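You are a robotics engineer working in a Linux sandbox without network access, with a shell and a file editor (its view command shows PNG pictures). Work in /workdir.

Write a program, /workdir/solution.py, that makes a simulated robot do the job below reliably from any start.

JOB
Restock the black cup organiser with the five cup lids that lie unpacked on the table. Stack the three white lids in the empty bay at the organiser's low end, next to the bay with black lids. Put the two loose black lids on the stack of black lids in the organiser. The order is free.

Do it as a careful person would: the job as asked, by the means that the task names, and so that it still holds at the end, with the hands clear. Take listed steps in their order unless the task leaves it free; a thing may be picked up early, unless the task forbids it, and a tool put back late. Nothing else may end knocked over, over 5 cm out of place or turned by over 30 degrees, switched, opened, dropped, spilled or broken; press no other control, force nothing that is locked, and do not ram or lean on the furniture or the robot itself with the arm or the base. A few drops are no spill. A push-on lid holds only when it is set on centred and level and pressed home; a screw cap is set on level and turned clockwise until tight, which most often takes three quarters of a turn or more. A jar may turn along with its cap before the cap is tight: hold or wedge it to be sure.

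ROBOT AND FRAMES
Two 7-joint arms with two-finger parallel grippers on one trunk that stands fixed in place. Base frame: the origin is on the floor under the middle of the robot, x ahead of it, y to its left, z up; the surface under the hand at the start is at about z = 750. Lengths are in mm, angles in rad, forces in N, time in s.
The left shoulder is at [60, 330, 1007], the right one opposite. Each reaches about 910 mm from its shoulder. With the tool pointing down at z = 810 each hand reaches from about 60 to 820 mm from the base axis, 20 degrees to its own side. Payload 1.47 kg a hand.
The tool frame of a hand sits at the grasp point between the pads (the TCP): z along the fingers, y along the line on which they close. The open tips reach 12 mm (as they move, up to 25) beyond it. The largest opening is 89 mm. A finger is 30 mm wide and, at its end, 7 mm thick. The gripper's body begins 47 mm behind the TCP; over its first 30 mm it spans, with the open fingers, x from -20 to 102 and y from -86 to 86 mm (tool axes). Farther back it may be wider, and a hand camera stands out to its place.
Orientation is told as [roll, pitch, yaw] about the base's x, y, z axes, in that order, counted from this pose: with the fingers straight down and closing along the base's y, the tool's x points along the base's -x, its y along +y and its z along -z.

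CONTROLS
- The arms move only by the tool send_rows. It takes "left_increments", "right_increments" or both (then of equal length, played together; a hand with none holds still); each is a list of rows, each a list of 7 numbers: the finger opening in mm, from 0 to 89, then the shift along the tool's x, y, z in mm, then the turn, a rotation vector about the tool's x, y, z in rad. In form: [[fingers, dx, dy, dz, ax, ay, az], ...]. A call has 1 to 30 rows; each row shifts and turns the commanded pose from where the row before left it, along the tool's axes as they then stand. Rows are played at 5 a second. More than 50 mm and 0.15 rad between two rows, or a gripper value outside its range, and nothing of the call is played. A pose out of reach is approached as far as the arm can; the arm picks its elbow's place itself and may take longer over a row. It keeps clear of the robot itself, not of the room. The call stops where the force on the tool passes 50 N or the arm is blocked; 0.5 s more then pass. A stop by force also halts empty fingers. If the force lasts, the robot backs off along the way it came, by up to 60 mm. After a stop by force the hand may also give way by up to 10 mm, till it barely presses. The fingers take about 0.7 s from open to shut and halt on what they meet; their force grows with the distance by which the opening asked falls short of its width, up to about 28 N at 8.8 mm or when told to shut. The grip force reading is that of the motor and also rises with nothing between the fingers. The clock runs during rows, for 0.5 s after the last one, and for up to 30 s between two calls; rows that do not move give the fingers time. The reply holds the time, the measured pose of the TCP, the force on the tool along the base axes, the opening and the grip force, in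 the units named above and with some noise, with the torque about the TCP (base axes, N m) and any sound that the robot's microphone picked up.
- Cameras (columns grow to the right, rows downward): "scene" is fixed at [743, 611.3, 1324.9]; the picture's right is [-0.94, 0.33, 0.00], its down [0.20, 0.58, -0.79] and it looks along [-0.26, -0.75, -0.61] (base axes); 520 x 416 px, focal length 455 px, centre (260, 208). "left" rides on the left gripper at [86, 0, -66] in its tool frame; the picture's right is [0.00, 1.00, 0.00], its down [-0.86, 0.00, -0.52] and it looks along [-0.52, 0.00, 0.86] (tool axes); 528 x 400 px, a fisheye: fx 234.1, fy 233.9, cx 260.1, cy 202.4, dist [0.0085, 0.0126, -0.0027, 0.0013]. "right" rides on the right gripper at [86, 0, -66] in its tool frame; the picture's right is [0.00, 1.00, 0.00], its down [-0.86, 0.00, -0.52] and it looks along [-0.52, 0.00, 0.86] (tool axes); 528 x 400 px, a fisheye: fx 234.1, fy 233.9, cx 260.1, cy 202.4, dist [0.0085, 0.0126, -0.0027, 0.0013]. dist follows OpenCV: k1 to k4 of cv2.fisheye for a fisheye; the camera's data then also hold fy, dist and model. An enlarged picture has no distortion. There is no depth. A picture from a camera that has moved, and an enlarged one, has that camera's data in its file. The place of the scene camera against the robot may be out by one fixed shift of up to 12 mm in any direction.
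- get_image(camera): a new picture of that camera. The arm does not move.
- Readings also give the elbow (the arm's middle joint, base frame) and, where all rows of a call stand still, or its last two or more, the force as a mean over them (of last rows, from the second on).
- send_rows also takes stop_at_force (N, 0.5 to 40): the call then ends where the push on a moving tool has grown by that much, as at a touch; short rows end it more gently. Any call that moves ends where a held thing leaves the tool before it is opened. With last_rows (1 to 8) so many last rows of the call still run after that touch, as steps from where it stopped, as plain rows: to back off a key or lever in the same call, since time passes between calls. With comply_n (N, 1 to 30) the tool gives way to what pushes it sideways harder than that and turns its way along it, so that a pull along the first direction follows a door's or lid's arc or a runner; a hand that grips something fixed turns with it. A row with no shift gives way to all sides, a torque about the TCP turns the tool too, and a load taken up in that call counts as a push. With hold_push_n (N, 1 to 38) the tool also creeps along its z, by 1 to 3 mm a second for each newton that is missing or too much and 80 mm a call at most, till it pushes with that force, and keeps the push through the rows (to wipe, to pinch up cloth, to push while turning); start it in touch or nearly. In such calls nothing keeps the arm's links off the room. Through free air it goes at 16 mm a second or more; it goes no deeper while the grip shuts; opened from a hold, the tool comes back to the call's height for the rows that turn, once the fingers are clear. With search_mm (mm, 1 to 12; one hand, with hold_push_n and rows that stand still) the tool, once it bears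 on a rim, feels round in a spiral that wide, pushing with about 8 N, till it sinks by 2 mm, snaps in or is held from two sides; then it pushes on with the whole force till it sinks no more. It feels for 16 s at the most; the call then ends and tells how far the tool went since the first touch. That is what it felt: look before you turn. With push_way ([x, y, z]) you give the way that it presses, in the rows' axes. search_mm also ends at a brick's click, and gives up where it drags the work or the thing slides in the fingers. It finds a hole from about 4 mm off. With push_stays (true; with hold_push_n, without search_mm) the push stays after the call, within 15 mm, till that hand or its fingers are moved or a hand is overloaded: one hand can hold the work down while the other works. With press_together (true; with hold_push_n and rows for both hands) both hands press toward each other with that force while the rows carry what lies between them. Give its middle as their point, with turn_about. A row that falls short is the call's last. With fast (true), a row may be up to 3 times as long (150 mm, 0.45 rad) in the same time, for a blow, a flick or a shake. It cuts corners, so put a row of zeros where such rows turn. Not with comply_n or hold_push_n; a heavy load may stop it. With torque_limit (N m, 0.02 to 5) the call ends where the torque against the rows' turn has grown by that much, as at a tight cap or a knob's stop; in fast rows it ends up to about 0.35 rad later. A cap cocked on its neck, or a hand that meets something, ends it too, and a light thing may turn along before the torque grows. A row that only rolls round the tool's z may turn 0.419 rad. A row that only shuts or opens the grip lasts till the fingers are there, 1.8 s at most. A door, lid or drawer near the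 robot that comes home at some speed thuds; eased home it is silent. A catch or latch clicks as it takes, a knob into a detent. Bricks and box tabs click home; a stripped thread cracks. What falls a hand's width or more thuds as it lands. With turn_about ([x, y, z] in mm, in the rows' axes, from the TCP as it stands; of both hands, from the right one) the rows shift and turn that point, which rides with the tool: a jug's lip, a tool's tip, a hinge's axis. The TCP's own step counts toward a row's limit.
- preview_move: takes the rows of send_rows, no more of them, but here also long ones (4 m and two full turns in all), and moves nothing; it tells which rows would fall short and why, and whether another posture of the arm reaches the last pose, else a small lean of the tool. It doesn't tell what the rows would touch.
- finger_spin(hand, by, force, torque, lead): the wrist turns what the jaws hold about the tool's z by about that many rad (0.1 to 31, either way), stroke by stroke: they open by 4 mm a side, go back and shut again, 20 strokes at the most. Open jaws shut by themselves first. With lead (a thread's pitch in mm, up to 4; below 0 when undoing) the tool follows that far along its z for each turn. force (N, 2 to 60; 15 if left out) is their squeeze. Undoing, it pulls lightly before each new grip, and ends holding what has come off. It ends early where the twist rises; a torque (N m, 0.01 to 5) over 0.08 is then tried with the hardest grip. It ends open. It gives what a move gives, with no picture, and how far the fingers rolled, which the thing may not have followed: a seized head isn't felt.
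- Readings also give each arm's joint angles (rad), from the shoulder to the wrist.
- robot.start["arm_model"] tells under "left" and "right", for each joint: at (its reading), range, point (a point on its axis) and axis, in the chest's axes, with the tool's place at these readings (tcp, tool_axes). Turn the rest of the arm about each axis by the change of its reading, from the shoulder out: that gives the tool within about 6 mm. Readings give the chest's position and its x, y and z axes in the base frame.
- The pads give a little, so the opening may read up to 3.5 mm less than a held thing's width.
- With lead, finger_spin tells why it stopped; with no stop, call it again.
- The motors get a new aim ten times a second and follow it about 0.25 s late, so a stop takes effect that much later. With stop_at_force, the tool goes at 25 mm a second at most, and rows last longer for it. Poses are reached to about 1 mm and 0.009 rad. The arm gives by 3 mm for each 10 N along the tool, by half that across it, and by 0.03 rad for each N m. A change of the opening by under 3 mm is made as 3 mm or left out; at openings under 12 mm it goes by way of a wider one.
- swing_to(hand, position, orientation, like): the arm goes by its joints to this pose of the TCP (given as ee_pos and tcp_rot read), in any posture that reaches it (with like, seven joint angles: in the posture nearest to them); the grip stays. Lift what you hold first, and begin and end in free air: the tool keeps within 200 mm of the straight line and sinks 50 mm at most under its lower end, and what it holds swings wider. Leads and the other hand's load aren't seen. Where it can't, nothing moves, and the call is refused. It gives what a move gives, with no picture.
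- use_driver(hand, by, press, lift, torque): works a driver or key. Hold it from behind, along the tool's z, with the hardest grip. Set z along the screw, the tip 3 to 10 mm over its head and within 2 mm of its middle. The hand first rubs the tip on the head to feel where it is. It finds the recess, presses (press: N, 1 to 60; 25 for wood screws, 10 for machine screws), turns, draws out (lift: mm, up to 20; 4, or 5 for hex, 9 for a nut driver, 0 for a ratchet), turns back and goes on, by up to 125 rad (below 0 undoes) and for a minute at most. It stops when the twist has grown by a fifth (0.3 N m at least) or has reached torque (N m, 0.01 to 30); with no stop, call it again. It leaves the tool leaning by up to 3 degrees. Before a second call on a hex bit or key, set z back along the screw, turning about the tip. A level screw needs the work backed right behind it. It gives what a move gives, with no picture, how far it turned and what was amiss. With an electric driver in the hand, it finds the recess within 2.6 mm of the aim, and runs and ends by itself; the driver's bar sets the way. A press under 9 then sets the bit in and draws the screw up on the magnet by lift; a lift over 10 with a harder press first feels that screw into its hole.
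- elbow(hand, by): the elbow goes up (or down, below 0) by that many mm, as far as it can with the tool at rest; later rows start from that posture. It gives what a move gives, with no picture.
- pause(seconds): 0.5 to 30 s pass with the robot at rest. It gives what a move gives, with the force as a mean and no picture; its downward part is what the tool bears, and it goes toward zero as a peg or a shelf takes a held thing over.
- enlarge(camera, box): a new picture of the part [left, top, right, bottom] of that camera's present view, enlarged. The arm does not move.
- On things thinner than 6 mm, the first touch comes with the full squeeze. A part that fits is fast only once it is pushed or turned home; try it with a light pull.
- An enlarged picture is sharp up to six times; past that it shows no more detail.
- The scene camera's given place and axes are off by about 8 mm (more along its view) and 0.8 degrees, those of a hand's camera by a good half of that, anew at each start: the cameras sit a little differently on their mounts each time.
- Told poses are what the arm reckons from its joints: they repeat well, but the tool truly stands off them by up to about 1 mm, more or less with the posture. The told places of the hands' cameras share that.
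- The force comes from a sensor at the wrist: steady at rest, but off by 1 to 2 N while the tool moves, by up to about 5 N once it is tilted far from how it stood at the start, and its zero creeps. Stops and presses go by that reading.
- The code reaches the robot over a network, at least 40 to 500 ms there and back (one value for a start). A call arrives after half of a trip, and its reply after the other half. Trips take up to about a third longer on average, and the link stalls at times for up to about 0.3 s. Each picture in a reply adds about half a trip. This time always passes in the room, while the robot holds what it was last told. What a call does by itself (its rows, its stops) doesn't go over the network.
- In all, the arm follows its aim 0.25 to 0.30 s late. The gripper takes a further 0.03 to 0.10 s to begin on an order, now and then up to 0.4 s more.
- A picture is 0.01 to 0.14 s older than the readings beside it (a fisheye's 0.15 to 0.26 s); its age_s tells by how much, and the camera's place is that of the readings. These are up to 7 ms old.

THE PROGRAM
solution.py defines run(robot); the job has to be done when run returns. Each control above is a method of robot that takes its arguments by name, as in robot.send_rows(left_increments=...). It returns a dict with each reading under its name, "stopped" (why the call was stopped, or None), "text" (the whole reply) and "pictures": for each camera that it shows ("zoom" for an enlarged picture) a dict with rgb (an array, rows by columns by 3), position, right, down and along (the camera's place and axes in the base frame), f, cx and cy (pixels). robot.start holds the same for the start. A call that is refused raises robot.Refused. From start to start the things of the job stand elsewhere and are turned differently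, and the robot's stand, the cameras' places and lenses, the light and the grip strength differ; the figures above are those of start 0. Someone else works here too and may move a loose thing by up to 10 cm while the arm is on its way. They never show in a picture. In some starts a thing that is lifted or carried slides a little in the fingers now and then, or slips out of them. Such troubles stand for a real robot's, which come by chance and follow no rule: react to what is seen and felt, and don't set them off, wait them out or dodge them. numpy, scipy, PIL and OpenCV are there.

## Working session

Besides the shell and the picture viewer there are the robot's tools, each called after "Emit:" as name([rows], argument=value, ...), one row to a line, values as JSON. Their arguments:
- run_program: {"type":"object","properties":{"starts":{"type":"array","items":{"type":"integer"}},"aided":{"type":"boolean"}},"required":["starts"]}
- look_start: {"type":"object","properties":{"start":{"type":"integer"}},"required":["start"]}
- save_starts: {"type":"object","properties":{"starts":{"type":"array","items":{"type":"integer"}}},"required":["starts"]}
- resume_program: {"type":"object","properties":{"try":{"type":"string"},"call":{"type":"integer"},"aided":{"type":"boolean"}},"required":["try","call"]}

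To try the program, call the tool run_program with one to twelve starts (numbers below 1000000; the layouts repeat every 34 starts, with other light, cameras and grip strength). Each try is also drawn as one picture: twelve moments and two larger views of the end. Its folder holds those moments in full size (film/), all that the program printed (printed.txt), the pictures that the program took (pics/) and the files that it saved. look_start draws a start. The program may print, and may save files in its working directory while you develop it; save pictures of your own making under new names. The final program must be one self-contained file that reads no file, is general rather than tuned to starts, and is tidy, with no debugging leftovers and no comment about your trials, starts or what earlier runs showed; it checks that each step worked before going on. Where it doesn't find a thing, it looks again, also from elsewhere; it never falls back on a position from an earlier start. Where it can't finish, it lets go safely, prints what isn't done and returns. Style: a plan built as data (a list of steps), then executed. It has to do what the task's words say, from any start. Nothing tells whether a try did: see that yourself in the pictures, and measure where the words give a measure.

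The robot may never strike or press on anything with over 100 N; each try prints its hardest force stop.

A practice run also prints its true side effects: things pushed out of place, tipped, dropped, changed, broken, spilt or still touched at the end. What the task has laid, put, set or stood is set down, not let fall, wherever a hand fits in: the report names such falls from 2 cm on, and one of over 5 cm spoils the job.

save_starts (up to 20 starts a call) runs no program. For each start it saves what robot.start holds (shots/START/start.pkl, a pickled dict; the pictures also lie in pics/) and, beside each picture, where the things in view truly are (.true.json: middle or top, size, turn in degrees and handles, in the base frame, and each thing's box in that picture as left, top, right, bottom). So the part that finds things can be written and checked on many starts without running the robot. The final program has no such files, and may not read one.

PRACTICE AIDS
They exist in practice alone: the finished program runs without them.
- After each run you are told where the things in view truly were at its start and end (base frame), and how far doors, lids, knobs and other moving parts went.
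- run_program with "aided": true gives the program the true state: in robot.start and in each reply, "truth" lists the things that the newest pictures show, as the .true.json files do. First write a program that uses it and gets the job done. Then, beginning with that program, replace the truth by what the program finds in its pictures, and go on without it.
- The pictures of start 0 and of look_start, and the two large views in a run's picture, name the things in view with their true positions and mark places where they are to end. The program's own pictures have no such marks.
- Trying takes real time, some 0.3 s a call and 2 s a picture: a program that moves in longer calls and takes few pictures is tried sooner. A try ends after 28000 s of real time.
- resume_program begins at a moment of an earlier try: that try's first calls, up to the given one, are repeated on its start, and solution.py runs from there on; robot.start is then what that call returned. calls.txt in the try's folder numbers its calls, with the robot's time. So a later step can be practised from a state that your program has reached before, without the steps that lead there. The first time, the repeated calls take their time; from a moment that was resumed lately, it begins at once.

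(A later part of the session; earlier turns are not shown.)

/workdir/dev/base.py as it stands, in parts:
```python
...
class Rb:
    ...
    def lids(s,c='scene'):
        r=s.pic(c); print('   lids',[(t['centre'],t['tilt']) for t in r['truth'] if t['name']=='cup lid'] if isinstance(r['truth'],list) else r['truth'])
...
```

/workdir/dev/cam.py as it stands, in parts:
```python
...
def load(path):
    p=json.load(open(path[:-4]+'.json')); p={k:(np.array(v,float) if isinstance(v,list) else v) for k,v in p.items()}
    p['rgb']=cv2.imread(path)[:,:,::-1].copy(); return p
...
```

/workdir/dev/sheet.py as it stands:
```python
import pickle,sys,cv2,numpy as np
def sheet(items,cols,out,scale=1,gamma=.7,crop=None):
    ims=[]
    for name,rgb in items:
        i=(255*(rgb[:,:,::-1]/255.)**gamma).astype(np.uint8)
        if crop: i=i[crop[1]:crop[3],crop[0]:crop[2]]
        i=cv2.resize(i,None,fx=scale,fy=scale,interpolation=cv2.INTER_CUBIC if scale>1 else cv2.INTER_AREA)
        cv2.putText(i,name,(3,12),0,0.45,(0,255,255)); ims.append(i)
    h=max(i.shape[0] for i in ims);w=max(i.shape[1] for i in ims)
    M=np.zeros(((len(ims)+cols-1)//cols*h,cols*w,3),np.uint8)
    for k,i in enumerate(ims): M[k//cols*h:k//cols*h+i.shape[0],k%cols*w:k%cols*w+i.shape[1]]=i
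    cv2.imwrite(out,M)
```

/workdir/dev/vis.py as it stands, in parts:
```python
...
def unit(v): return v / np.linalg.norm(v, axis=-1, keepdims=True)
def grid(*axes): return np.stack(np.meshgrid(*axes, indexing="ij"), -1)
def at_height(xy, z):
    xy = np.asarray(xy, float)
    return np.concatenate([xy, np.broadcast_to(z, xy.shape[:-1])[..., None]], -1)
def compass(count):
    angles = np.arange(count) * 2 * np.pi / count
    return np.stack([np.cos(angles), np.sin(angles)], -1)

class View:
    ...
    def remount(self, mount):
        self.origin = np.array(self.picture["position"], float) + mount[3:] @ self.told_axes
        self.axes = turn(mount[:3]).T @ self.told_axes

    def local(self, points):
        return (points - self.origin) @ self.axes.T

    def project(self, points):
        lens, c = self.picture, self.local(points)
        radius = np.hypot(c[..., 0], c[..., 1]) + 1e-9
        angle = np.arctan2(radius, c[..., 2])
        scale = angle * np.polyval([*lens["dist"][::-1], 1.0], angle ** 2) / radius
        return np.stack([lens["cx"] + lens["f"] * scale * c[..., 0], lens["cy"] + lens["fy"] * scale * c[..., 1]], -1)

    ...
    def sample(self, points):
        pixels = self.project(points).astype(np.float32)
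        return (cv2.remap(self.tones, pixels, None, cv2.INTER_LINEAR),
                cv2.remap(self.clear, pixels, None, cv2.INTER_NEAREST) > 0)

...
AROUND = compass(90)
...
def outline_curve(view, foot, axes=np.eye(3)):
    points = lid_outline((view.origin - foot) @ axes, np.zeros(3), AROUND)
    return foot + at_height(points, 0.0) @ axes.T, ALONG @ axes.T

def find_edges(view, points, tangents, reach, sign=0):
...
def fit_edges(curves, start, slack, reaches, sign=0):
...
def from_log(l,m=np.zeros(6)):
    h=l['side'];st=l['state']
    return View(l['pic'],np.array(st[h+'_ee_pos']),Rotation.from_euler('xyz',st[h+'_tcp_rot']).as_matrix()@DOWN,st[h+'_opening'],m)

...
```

View /workdir/dev/m1.png

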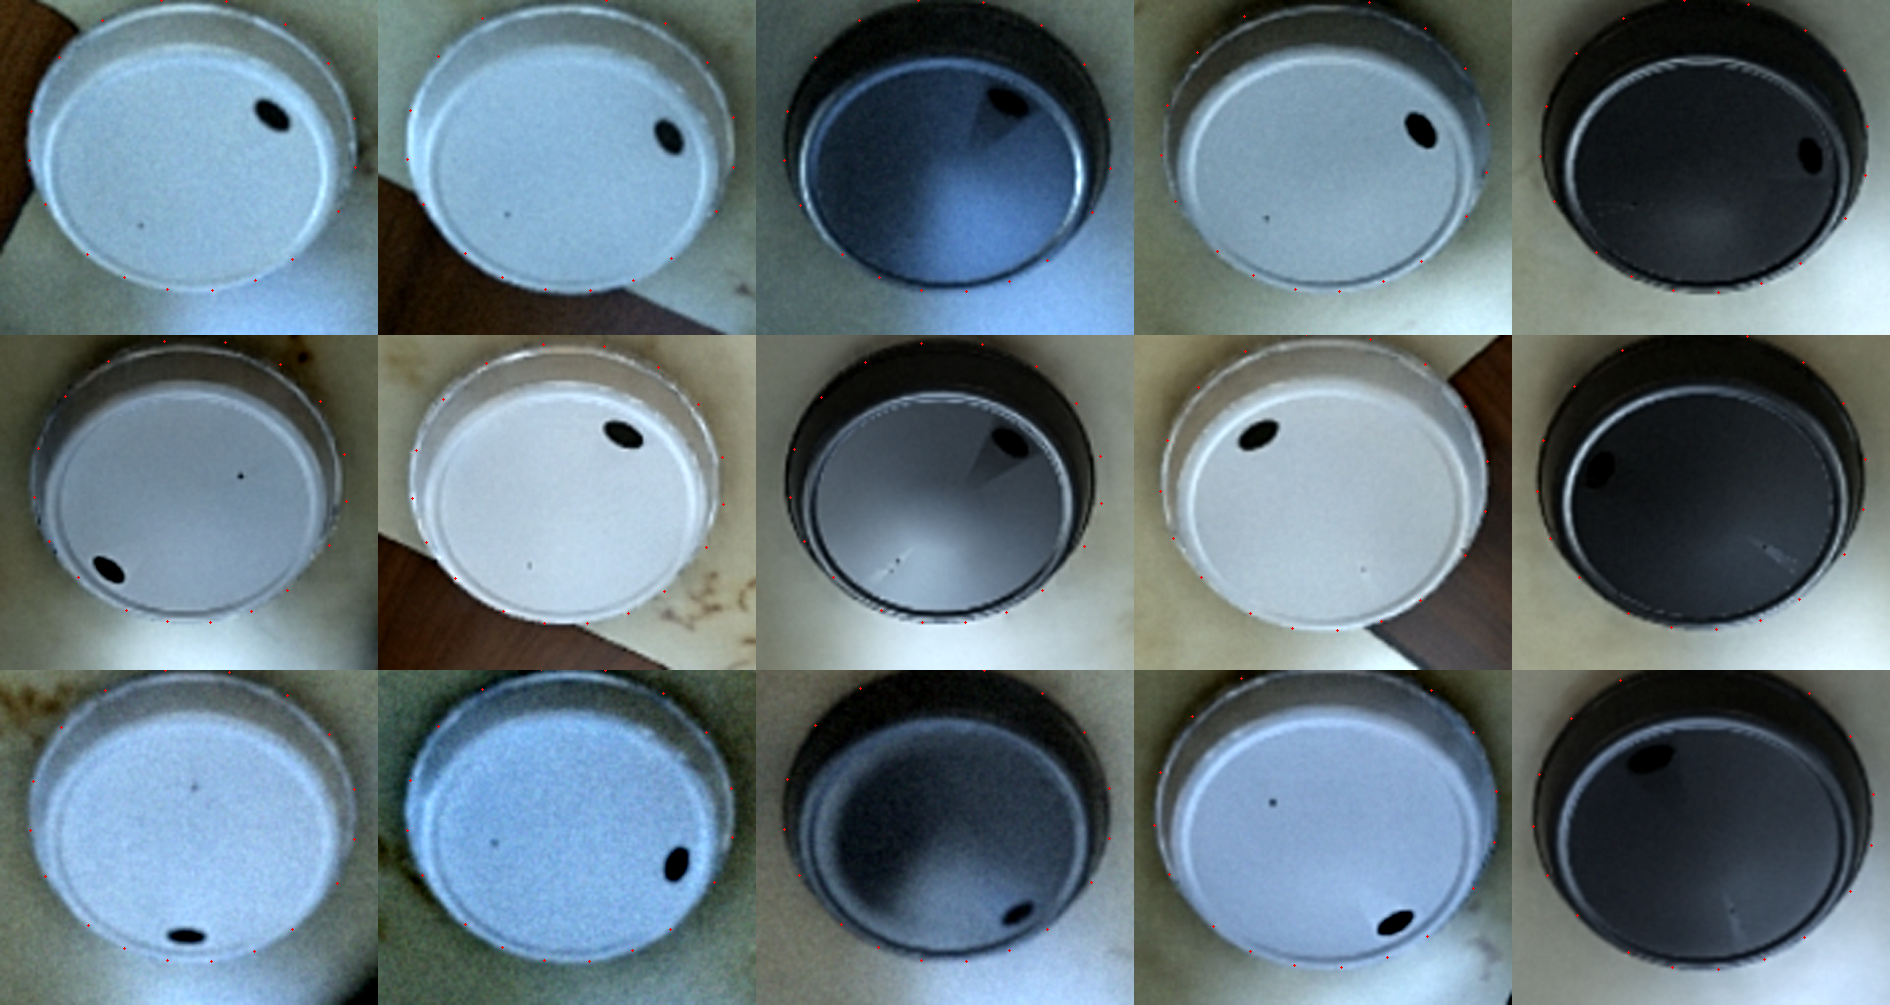

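```bash
cd /workdir/dev; cat > t6.py <<'E'
from vis import *
import pickle,time
np.set_printoptions(precision=2,suppress=True,linewidth=200)
M=pickle.load(open('true_mounts.pkl','rb'))
RUNS=['008_start1','008_start2','008_start4','008_start5','008_start8','008_start23','007_start14']
SL=np.array([.01]*3+[6.]*3)
def hole(v,c):
    g=grid(*[np.arange(-42,42.1,.5)]*2); P=at_height(c+g,765.)
    t,s=v.sample(P); t=t[...,0]; ins=np.linalg.norm(g,axis=-1)<36
    if not s[ins].all(): return None
    bg=np.median(t[ins]); sm=cv2.GaussianBlur(t,(0,0),3); sm[~ins]=999
    k=np.unravel_index(sm.argmin(),sm.shape)
    if sm[k]>0.6*bg: return None
    w=np.clip(0.8*bg-t,0,None)*(np.linalg.norm(g-g[k],axis=-1)<9)
    return (P*w[...,None]).sum((0,1))/w.sum(), bg
D={}
for run in RUNS:
  L=pickle.load(open(f'../runs/{run}/log.pkl','rb'))
  for h in('left','right'):
    ls=[l for l in L if l['tag'] in(('cal','survey','hover','org') if run[2]=='8' else ('cal',)) and l['side']==h]
    obs=[];views=[];lids={}
    for l in ls:
        v=from_log(l,M[run,h]); views.append(v)
        for t in l['truth']:
            if t['name']=='cup lid' and t['centre'][2]<760:
                c=np.array(t['centre'][:2])
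                if np.linalg.norm(c-v.origin[:2])>1.3*(v.origin[2]-750): continue
                r=hole(v,c)
                side=v.sample(at_height(c+compass(20)*43.5,759.))[0][...,0] if False else 0
                if r is None: continue
                ring=v.sample(at_height(c+compass(24)[None]*43.5,759.))[0][0,:,0]
                if np.percentile(ring,20)<0.5*r[1] or r[1]<60: continue
                key=tuple(c); lids.setdefault(key,(len(lids),r[0][:2],t['yaw']))
                obs.append((v,lids[key][0],unit(v.local(r[0]))))
    def res(p):
        for v in views: v.remount(p[:6])
        H=at_height(p[7:].reshape(-1,2),p[6])
        return np.r_[np.ravel([(unit(v.local(H[k]))-r)*234/0.4 for v,k,r in obs]),p[:6]/SL,(p[6]-765)/3]
    p0=np.r_[M[run,h],765,np.ravel([x[1] for x in lids.values()])]
    r=least_squares(res,p0,loss='soft_l1'); p=r.x
    cov=np.linalg.inv(r.jac.T@r.jac)
    print(run,h,len(obs),p[:3]*57.3,p[3:7],'sd',np.sqrt(np.diag(cov))[:7]*[57,57,57,1,1,1,1],'rms px',round(np.sqrt(np.mean(r.fun[:-7]**2))*.4*1.22,2))
    print('     ',[(round(np.linalg.norm(q-np.array(k)),1), round((np.degrees(np.arctan2(*(q-np.array(k))[::-1]))-x[2])%360)) for q,(k,x) in zip(p[7:].reshape(-1,2),lids.items())])
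    D[run,h]=p
pickle.dump(D,open('hole_mounts.pkl','wb'))
E
python t6.py
```

```text
008_start1 left 16 [ 0.46  0.02 -0.14] [  4.53  -4.41   1.99 765.98] sd [0.11 0.09 0.09 0.37 1.45 1.96 2.38] rms px 0.18
      [(np.float64(29.5), 271), (np.float64(29.4), 271), (np.float64(29.7), 269)]
008_start1 right 9 [-0.58  0.29  0.25] [  2.63  -3.24   3.01 766.17] sd [0.19 0.13 0.17 0.54 1.79 2.62 3.04] rms px 0.08
      [(np.float64(29.4), 270), (np.float64(29.5), 271), (np.float64(29.6), 270)]
008_start2 left 17 [-0.33  0.4   0.21] [  0.62   3.38  -6.47 764.13] sd [0.11 0.11 0.11 0.42 1.35 1.91 2.31] rms px 0.19
      [(np.float64(30.5), 267), (np.float64(30.0), 272), (np.float64(29.7), 273)]
008_start2 right 11 [-0.36  0.24  0.35] [ -1.19   3.59   2.65 765.25] sd [0.16 0.11 0.13 0.4  1.4  1.91 2.26] rms px 0.11
      [(np.float64(30.0), 272), (np.float64(29.9), 271), (np.float64(29.5), 269)]
008_start4 left 15 [-0.01  0.09 -0.19] [  1.95  -0.12   2.6  765.46] sd [0.15 0.12 0.14 0.41 1.34 1.81 2.11] rms px 0.1
      [(np.float64(29.6), 268), (np.float64(29.1), 271), (np.float64(29.8), 268)]
008_start4 right 11 [-0.14  0.5   0.57] [  0.11   0.61   9.33 767.21] sd [0.22 0.33 0.45 0.93 1.72 2.9  2.96] rms px 0.13
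      [(np.float64(31.5), 269), (np.float64(29.6), 269), (np.float64(29.9), 269)]
008_start5 left 13 [-0.73  0.44  0.08] [  3.58  -4.57   4.94 765.77] sd [0.16 0.12 0.1  0.44 1.55 2.13 2.45] rms px 0.14
      [(np.float64(29.5), 270), (np.float64(29.9), 269), (np.float64(30.2), 270)]
008_start5 right 11 [ 0.22 -0.26 -0.26] [  4.2   -0.47  -2.43 764.52] sd [0.23 0.22 0.24 0.7  1.51 2.43 2.42] rms px 0.11
      [(np.float64(30.5), 270), (np.float64(29.7), 270), (np.float64(30.5), 269)]
008_start8 left 15 [ 0.24  0.27 -0.07] [  1.19   1.54 -10.73 764.88] sd [0.1  0.1  0.14 0.38 1.41 1.9  2.36] rms px 0.11
      [(np.float64(30.1), 271), (np.float64(29.2), 271), (np.float64(29.8), 272)]
008_start8 right 14 [-0.27  0.15  0.51] [  0.4    1.51   4.74 767.02] sd [0.16 0.27 0.37 0.82 1.5  2.1  2.41] rms px 0.14
      [(np.float64(31.6), 270), (np.float64(30.4), 272), (np.float64(30.4), 269)]
008_start23 left 16 [ 0.19  0.24 -0.  ] [  2.42   3.39  -1.68 767.37] sd [0.13 0.13 0.15 0.48 1.63 2.3  2.67] rms px 0.26
      [(np.float64(29.5), 269), (np.float64(29.7), 269), (np.float64(29.9), 271)]
008_start23 right 11 [ 0.27 -0.33  0.32] [ -3.24   3.62   9.74 766.7 ] sd [0.21 0.26 0.3  0.74 1.65 2.71 2.77] rms px 0.12
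      [(np.float64(29.1), 268), (np.float64(29.1), 269), (np.float64(29.6), 270)]
007_start14 left 13 [-0.06 -0.19  0.15] [ -1.67  -1.68  -4.8  764.31] sd [0.22 0.18 0.12 0.75 1.7  2.57 2.9 ] rms px 0.07
      [(np.float64(29.9), 270), (np.float64(30.0), 271), (np.float64(30.0), 270)]
007_start14 right 0 [0. 0. 0.] [  0.   0.   0. 765.] sd [0.57 0.57 0.57 6.   6.   6.   3.  ] rms px nan
      []
numpy/_core/fromnumeric.py:3860: RuntimeWarning: Mean of empty slice.
  return _methods._mean(a, axis=axis, dtype=dtype,
numpy/_core/_methods.py:144: RuntimeWarning: invalid value encountered in scalar divide
  ret = ret.dtype.type(ret / rcount)
```

```bash
cd /workdir/dev; sed -i 's/(p\[6\]-765)\/3\]/(p[6]-765.7)\/.01]/' t6.py; python t6.py 2>/dev/null | grep -v '^  '; cat > t7.py <<'E'
from vis import *
import pickle,time
np.set_printoptions(precision=1,suppress=True,linewidth=220)
M=pickle.load(open('hole_mounts.pkl','rb'))
RUNS=['008_start1','008_start2','008_start4','008_start5','008_start8','008_start23']
rows={'w':[], 'b':[]}; prof={'w':[], 'b':[]}
for run in RUNS:
  L=pickle.load(open(f'../runs/{run}/log.pkl','rb'))
  for l in [l for l in L if l['tag']=='hover']:
    v=from_log(l,M[run,l['side']][:6])
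    c=min([t['centre'] for t in l['truth'] if t['name']=='cup lid'],key=lambda c:np.hypot(c[0]-v.tcp[0],c[1]-v.tcp[1]))
    c=np.array([c[0],c[1],750.])
    col='w' if v.sample(at_height(c[:2]+compass(24)[None]*44.5,755.))[0][0,:,0].mean()>55 else 'b'
    P,T=outline_curve(v,c)
    e=find_edges(v,P,T,2.5)
    miss=((e[0]-v.local(P))*e[1]).sum(1)
    n=e[1]@v.axes; out=np.sign((n[:,:2]*AROUND).sum(1))
    a0=np.arctan2(*(v.origin-c)[1::-1]); k=int(round(a0/(2*np.pi)*90))
    miss=np.roll(miss*out,-k); rows[col].append(miss)
    f=fit_edges(lambda p:[(v,*outline_curve(v,p))],c+[1,-1,0],np.array([10,10,.01]),(4,2.5,1.5))
    print(run,l['side'],col,(f.values-c)@v.tool,np.median(miss.reshape(18,5),1))
for k in 'wb': print(k,np.median(np.array(rows[k]),0).reshape(30,3).mean(1),'\n',np.std(np.array(rows[k]),0).reshape(30,3).mean(1))
E
python t7.py
```

```text
008_start1 left 16 [ 0.46  0.02 -0.14] [  4.53  -4.57   2.21 765.7 ] sd [0.1  0.09 0.08 0.37 0.36 0.41 0.01] rms px 0.18
008_start1 right 9 [-0.59  0.29  0.25] [  2.63  -3.49   3.37 765.7 ] sd [0.19 0.13 0.17 0.54 0.67 1.23 0.01] rms px 0.08
008_start2 left 17 [-0.32  0.41  0.2 ] [  0.61   4.25  -7.73 765.7 ] sd [0.11 0.11 0.11 0.41 0.4  0.5  0.01] rms px 0.19
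008_start2 right 11 [-0.35  0.24  0.35] [ -1.2    3.85   2.31 765.7 ] sd [0.16 0.11 0.13 0.4  0.54 0.9  0.01] rms px 0.11
008_start4 left 15 [-0.01  0.09 -0.19] [  1.95   0.03   2.42 765.7 ] sd [0.15 0.11 0.14 0.41 0.47 0.84 0.01] rms px 0.1
008_start4 right 11 [-0.14  0.5   0.58] [  0.12  -0.2   10.61 765.7 ] sd [0.22 0.33 0.45 0.93 0.66 1.47 0.01] rms px 0.14
008_start5 left 13 [-0.74  0.44  0.08] [  3.58  -4.62   5.   765.7 ] sd [0.16 0.12 0.1  0.44 0.55 0.75 0.01] rms px 0.14
008_start5 right 11 [ 0.23 -0.26 -0.26] [  4.19   0.17  -3.43 765.7 ] sd [0.23 0.22 0.24 0.7  0.72 1.34 0.01] rms px 0.11
008_start8 left 15 [ 0.25  0.28 -0.08] [  1.19   2.01 -11.36 765.7 ] sd [0.1  0.09 0.13 0.38 0.38 0.57 0.01] rms px 0.1
008_start8 right 14 [-0.3   0.15  0.51] [  0.41   0.73   5.74 765.7 ] sd [0.15 0.27 0.37 0.83 0.48 1.03 0.01] rms px 0.15
008_start23 left 16 [0.17 0.24 0.01] [  2.42   2.4   -0.32 765.7 ] sd [0.13 0.13 0.15 0.48 0.43 0.78 0.01] rms px 0.27
008_start23 right 11 [ 0.26 -0.33  0.32] [ -3.24   3.06  10.58 765.7 ] sd [0.21 0.26 0.3  0.74 0.61 1.43 0.01] rms px 0.13
007_start14 left 13 [-0.06 -0.19  0.15] [ -1.66  -0.99  -5.99 765.7 ] sd [0.22 0.18 0.12 0.75 0.88 0.69 0.01] rms px 0.08
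007_start14 right 0 [0. 0. 0.] [ -0.   -0.    0.  765.7] sd [0.57 0.57 0.57 6.   6.   6.   0.01] rms px nan
008_start1 left w [-1.2 -0.7  0.1] [-1.9 -1.6  0.2  0.3  0.2 -0.3  0.7  0.5  0.4  0.2 -0.2 -0.5 -1.6 -0.8 -0.9 -1.5 -2.2 -2.1]
008_start1 left w [-2.1 -0.6  0.2] [-2.6 -2.  -1.1 -0.2 -0.1  0.3  1.1  1.2  0.9  1.   0.7  0.  -1.2 -1.1 -1.1 -1.8 -2.5 -2.7]
008_start1 left b [-0.6 -0.4  0.1] [-0.6 -0.3 -0.5 -0.2  0.1 -1.5 -1.2 -0.7 -0.6 -1.  -1.2 -1.2 -0.4 -0.7 -0.9 -0.9 -0.9 -0.6]
008_start1 right w [-2.7  0.4  0.3] [-2.9 -2.9 -2.3 -1.3 -0.7 -0.6  0.4  0.5 -1.3 -1.2 -1.2 -1.4 -0.3 -0.2 -0.4 -1.4 -2.  -2.5]
008_start1 right b [-0.7 -0.   0.1] [-0.5 -0.6 -0.8 -0.7 -0.8 -0.4  0.3  0.3 -0.1  0.5 -1.5  0.3 -0.5 -0.5 -0.7 -0.7 -0.6 -0.5]
008_start2 left w [-1.6 -1.3  0.2] [-1.6 -0.8  0.5  0.6  0.9 -0.2  0.8 -1.6 -1.8 -1.9 -1.  -1.6 -1.6 -1.6 -1.9 -2.1 -2.1 -2. ]
008_start2 left w [-0.5 -1.   0. ] [-1.2 -0.6  0.6  0.5  0.1  0.2  0.4  0.1 -0.2 -0.4 -0.8 -1.1 -1.7 -1.4 -1.1 -1.1 -1.5 -1.4]
008_start2 left b [ 0.  -1.6 -0. ] [ 0.6  0.7  1.   1.2  1.   0.9 -1.4 -1.6 -1.8 -0.4 -0.9 -1.  -2.  -2.  -2.  -1.4 -0.9 -0.2]
008_start2 right w [-1.3 -0.1  0.1] [-2.  -1.8 -1.1 -0.3 -0.1  0.5  0.8  0.8  0.8 -0.9  0.6  0.4 -0.5 -0.5 -0.8 -0.5 -1.1 -2. ]
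008_start2 right b [-0.3 -0.5  0. ] [-0.1 -0.1 -0.2  0.1  0.2  0.1  0.4  0.5  0.3 -1.2 -1.6 -1.9 -0.8 -0.8 -1.  -0.7 -0.7 -0.3]
008_start4 left w [-1.1 -1.   0.1] [-1.7 -1.3  0.2  0.4  0.1  0.3  0.6  0.4  0.   0.1 -0.5 -0.8 -2.4 -1.4 -1.4 -1.7 -1.9 -1.9]
008_start4 left w [-1.  -0.7  0.1] [-1.6 -1.1 -0.2  0.3  0.4  0.5  0.8  0.6  0.3 -0.  -0.  -0.1 -1.4 -1.  -0.9 -1.5 -1.7 -1.9]
008_start4 left b [-0.3 -1.   0. ] [-0.1  0.1  0.2  0.4  0.6  0.5  1.   0.5 -0.5 -1.3 -1.6 -0.8 -1.4 -1.4 -1.5 -1.  -0.9 -0.4]
008_start4 right w [-1.9  0.3  0.2] [-2.2 -2.2 -1.8 -0.8 -0.6 -0.2  0.5  0.6  0.6 -1.3 -1.5 -1.7 -1.3 -0.7 -0.6 -0.4 -1.5 -2.2]
008_start4 right b [-0.6 -0.6  0.1] [-0.4 -0.4 -0.4 -0.1  0.2  0.   0.6  0.5  0.3 -0.9 -0.3 -0.1 -0.9 -1.  -1.2 -1.1 -0.9 -0.6]
008_start5 left w [-2.  -0.4  0.2] [-2.1 -1.6 -1.2 -0.7 -0.3 -0.1  0.2  0.2 -1.9 -0.2 -2.1  0.4 -1.  -0.7 -1.  -1.5 -2.2 -2.3]
008_start5 left w [-2.4 -0.4  0.2] [-2.5 -2.  -1.5 -0.5 -0.3 -0.3  0.2  0.3  0.1 -1.8 -2.1 -0.1 -0.7 -0.7 -1.  -1.7 -2.4 -2.6]
008_start5 left b [-0.4 -0.2  0. ] [-0.3 -0.3 -0.5 -0.5 -0.4 -0.3  0.6  0.4  0.4 -1.5  0.1  0.2 -0.6 -0.6 -0.8 -0.6 -0.5 -0.4]
008_start5 right w [-1.  -0.1  0.1] [-1.7 -1.6 -0.7 -0.3 -0.1 -0.2 -0.1  0.   0.   0.2  0.1  0.3 -0.6 -0.5 -0.3 -0.5 -1.2 -1.5]
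008_start5 right b [ 0.1  0.3 -0. ] [ 0.1 -0.2 -0.5 -0.5 -0.4 -0.9 -0.6 -0.7 -0.9 -1.6 -2.  -2.2 -0.7 -0.4 -0.3  0.2  0.1  0.1]
008_start8 left w [-1.5 -0.7  0.2] [-1.9 -1.3 -0.5  0.1 -0.1  0.2  0.2  0.3  0.1 -0.  -0.2 -0.5 -1.3 -1.3 -1.3 -1.1 -1.9 -2.1]
008_start8 left w [-1.5 -0.8  0.2] [-2.3 -1.6 -0.4  0.1  0.5  0.5  0.8  0.9  1.   0.6  0.3  0.  -0.9 -1.2 -1.4 -1.4 -2.2 -2.5]
008_start8 left b [-1.  -0.4  0.1] [-0.8 -0.8 -0.8 -0.3  0.   0.   0.4  0.7  0.6  0.5  0.3  0.  -1.1 -1.2 -1.4 -1.2 -1.2 -1. ]
008_start8 right w [-2.2 -0.9  0.2] [-0.4 -1.7 -1.  -1.6  0.5  0.7  1.   1.   0.8  0.6 -1.8 -1.3 -1.2 -1.5 -1.6 -1.9 -2.8 -0.9]
008_start8 right b [-0.6 -0.3  0.1] [-0.4 -0.4 -0.4 -0.3 -0.1  0.1  0.2  0.6  0.6 -1.6 -2.1 -0.8 -1.  -0.9 -1.2 -1.6 -1.  -0.7]
008_start23 left w [-1.5 -0.5  0.1] [-1.7 -1.2 -0.8 -0.1 -0.  -0.8  0.3 -0.   0.2  0.  -0.4 -0.4 -1.6 -1.1 -1.2 -1.  -1.5 -1.9]
008_start23 left w [-1.9 -0.1  0.2] [-2.6 -2.1 -1.6 -0.6 -0.6 -0.4  0.   0.6  0.4  0.4  0.2  0.1 -1.5 -1.  -1.  -0.9 -1.7 -2.4]
008_start23 left b [-1.1  0.1  0.1] [-1.  -1.  -1.  -0.8 -0.6 -0.4  0.4  0.4  0.6  0.6  0.8  0.7 -0.7 -1.  -1.2 -1.1 -1.2 -1. ]
008_start23 right w [-2.3 -0.1  0.2] [-2.4 -1.9 -1.6 -0.8 -0.5 -0.2  0.   0.1  0.2 -1.8 -2.   0.4 -0.7 -0.8 -1.  -1.9 -2.2 -2.4]
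008_start23 right b [-0.5 -0.   0.1] [-0.5 -0.5 -0.5 -0.5 -0.4 -0.3 -0.1  0.2  0.2  0.2  0.1  0.3 -0.6 -0.7 -0.9 -0.7 -0.7 -0.5]
w [-2.1 -1.9 -1.7 -1.2 -0.7 -0.3 -0.1 -0.1  0.  -0.   0.3  0.6  0.5  0.3  0.2  0.1 -0.2 -0.4 -0.3 -0.5 -1.3 -1.1 -1.  -1.  -1.1 -1.2 -1.8 -2.  -2.1 -2.2] 
 [0.6 0.5 0.5 0.7 0.8 0.6 0.5 0.4 0.4 0.5 0.4 0.4 0.6 0.9 0.9 0.9 0.9 1.  0.8 0.7 0.6 0.8 0.4 0.4 0.4 0.5 0.5 0.5 0.5 0.5]
b [-0.4 -0.3 -0.3 -0.5 -0.5 -0.3 -0.2 -0.   0.1 -0.2  0.   0.5  0.4  0.3  0.1 -0.9 -0.6 -1.  -0.2 -0.3 -0.7 -0.7 -0.8 -1.1 -1.  -0.9 -0.9 -0.8 -0.6 -0.4] 
 [0.4 0.4 0.4 0.5 0.5 0.6 0.5 0.5 0.6 0.6 0.7 0.7 0.6 0.7 0.8 0.9 0.9 1.  0.9 0.8 0.6 0.4 0.4 0.5 0.4 0.5 0.4 0.3 0.3 0.3]
```

```bash
cd /workdir/dev; cat > t8.py <<'E'
from vis import *
import pickle,time
np.set_printoptions(precision=1,suppress=True,linewidth=220)
M=pickle.load(open('hole_mounts.pkl','rb'))
RUNS=['008_start1','008_start2','008_start4','008_start5','008_start8','008_start23']
ims=[]
for run in RUNS[:4]:
  L=pickle.load(open(f'../runs/{run}/log.pkl','rb'))
  bay=[t['top'] for l in L for t in l['truth'] if t['name']=='front left organiser bay'][0]
  for l in [l for l in L if l['side']=='left' and l['tag'] in ('cal','org')]:
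    if not (l['tag']=='cal' and abs(l['state']['left_tcp_rot'][2]-.3)<.1 or l['tag']=='org' and l['state']['left_ee_pos'][2]>930): continue
    v=from_log(l,M[run,l['side']][:6])
    g=grid(np.arange(815,745,-.15),np.arange(-195,85,.15))
    P=np.stack([np.full(g.shape[:2],bay[0]-56),bay[1]+g[...,1],g[...,0]],-1)
    im=cv2.remap(l['pic']['rgb'],v.project(P).astype(np.float32),None,cv2.INTER_CUBIC)[...,::-1]
    im=(255*np.clip(im/160,0,1)**.6).astype(np.uint8).copy()
    for y in range(-190,85,10):
        for z in range(750,815,10): cv2.circle(im,(int((y+195)/.15),int((815-z)/.15)),2 if y%50 else 4,(0,0,255),-1)
    ims.append(im[40:330])
cv2.imwrite('m1.png',np.vstack(ims[:4]))
E
python t8.py
```

```text
(no output)
```

View /workdir/dev/m1.png

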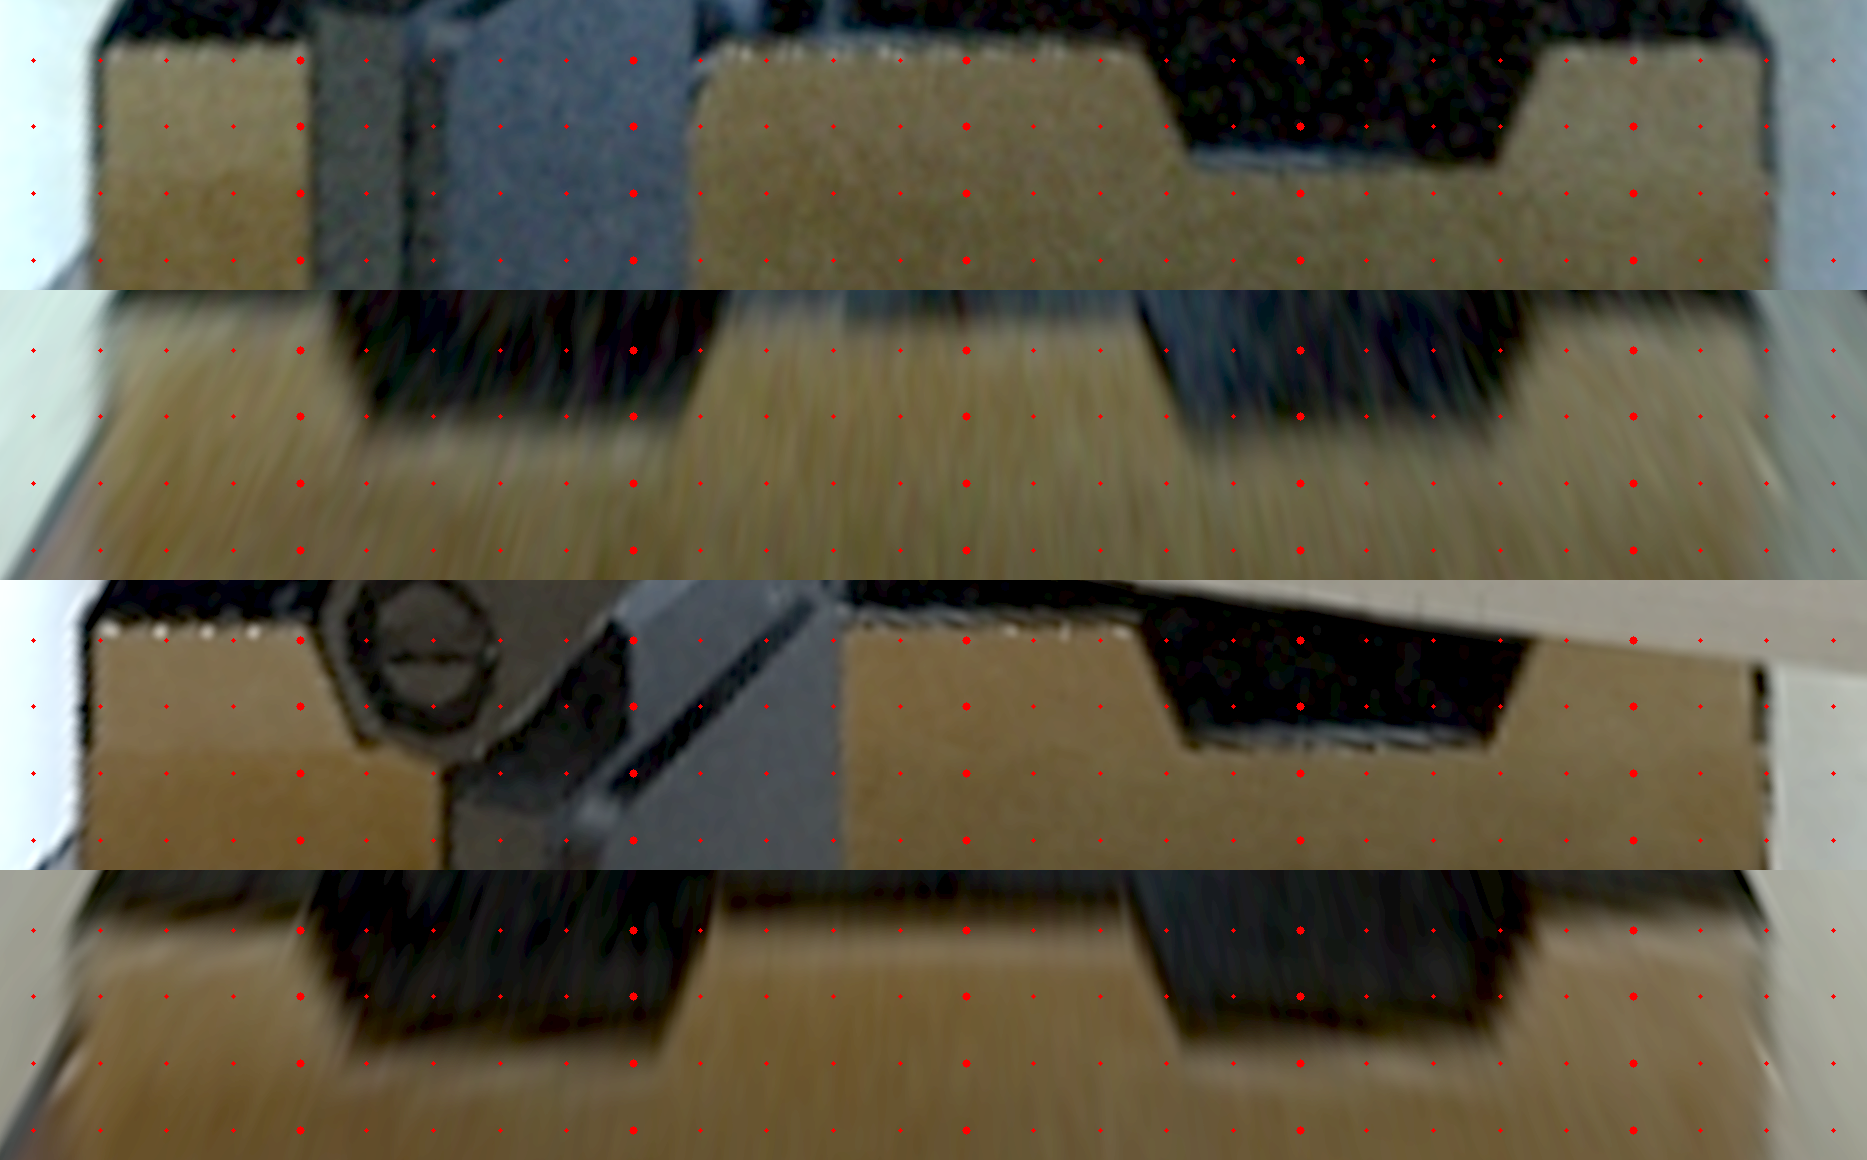

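```bash
cd /workdir/dev; cat > t9.py <<'E'
from vis import *
import pickle,time
np.set_printoptions(precision=1,suppress=True,linewidth=220)
M=pickle.load(open('hole_mounts.pkl','rb'))
RUNS=['008_start1','008_start2','008_start4','008_start5','008_start8','008_start23']
rows=[]
for run in RUNS:
  L=pickle.load(open(f'../runs/{run}/log.pkl','rb'))
  c=np.array(max([t['centre'] for l in L for t in l['truth'] if t['name']=='cup lid'],key=lambda c:c[2])[:2])
  ims=[]
  for l in [l for l in L if l['tag']=='org']:
    v=from_log(l,M[run,l['side']][:6])
    g=grid(np.arange(-56,56,.4),np.arange(-56,56,.4))
    im=cv2.remap(l['pic']['rgb'],v.project(at_height(c+g,799.)).astype(np.float32),None,cv2.INTER_CUBIC)[...,::-1]
    im=(255*np.clip(im/140,0,1)**.6).astype(np.uint8).copy()
    for p in compass(24)*40: cv2.circle(im,(int((p[1]+56)/.4),int((p[0]+56)/.4)),1,(0,0,255),-1)
    ims.append(im)
  rows.append(np.hstack(ims))
cv2.imwrite('m1.png',np.vstack(rows[:6]))
E
python t9.py
```

```text
(no output)
```

View /workdir/dev/m1.png

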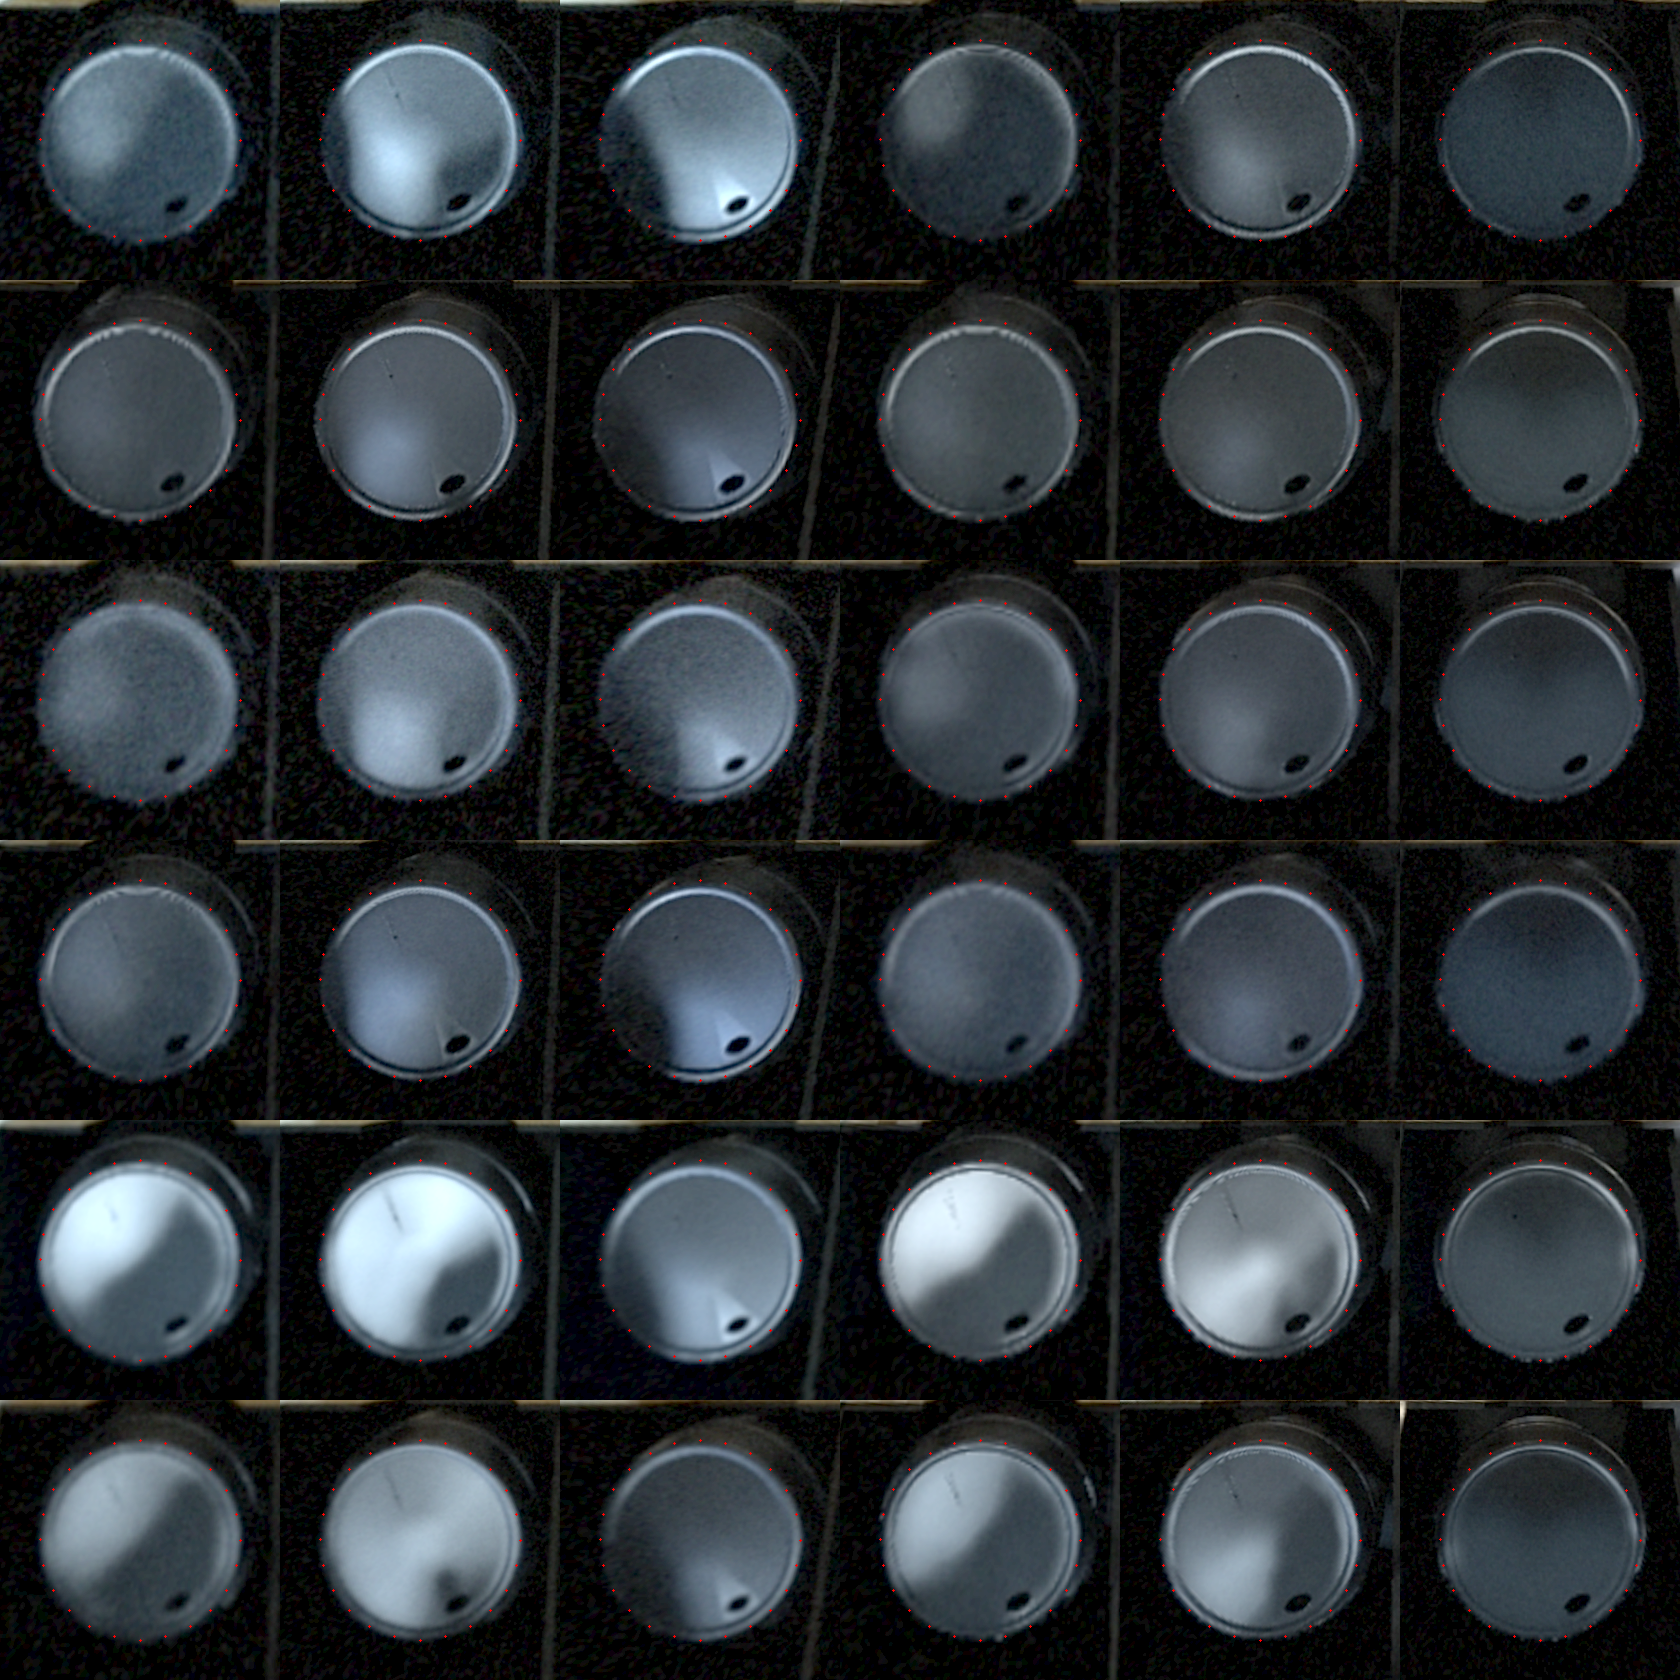

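```bash
cd /workdir/dev; python -c "
import pickle
from sheet import sheet
L=pickle.load(open(f'../runs/007_start14/log.pkl','rb'))
print([(i,l['tag'],l['side'][0]) for i,l in enumerate(L)])
S=[(i,l) for i,l in enumerate(L) if l['tag'] in('low','held','stage','above','after')]
S=S[:10]+S[-6:]
sheet([(f'{i} '+l['tag']+' '+l['side'],l['pic']['rgb']) for i,l in S],4,f'm1.png',0.9,0.7)
"
```

```text
[(0, 'cal', 'l'), (1, 'cal', 'l'), (2, 'cal', 'l'), (3, 'cal', 'l'), (4, 'cal', 'l'), (5, 'cal', 'l'), (6, 'hover', 'l'), (7, 'low', 'l'), (8, 'held', 'l'), (9, 'stage', 'l'), (10, 'above', 'l'), (11, 'down', 'l'), (12, 'after', 'l'), (13, 'check', 'l'), (14, 'hover', 'l'), (15, 'low', 'l'), (16, 'held', 'l'), (17, 'stage', 'l'), (18, 'above', 'l'), (19, 'down', 'l'), (20, 'after', 'l'), (21, 'check', 'l'), (22, 'hover', 'l'), (23, 'low', 'l'), (24, 'held', 'l'), (25, 'stage', 'l'), (26, 'above', 'l'), (27, 'down', 'l'), (28, 'after', 'l'), (29, 'check', 'l'), (30, 'hover', 'l'), (31, 'low', 'l'), (32, 'held', 'l'), (33, 'relay', 'l'), (34, 'cal', 'r'), (35, 'cal', 'r'), (36, 'cal', 'r'), (37, 'cal', 'r'), (38, 'cal', 'r'), (39, 'cal', 'r'), (40, 'hover', 'r'), (41, 'low', 'r'), (42, 'held', 'r'), (43, 'stage', 'r'), (44, 'above', 'r'), (45, 'down', 'r'), (46, 'after', 'r'), (47, 'check', 'r'), (48, 'hover', 'r'), (49, 'low', 'r'), (50, 'held', 'r'), (51, 'stage', 'r'), (52, 'above', 'r'), (53, 'down', 'r'), (54, 'after', 'r'), (55, 'check', 'r')]
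```

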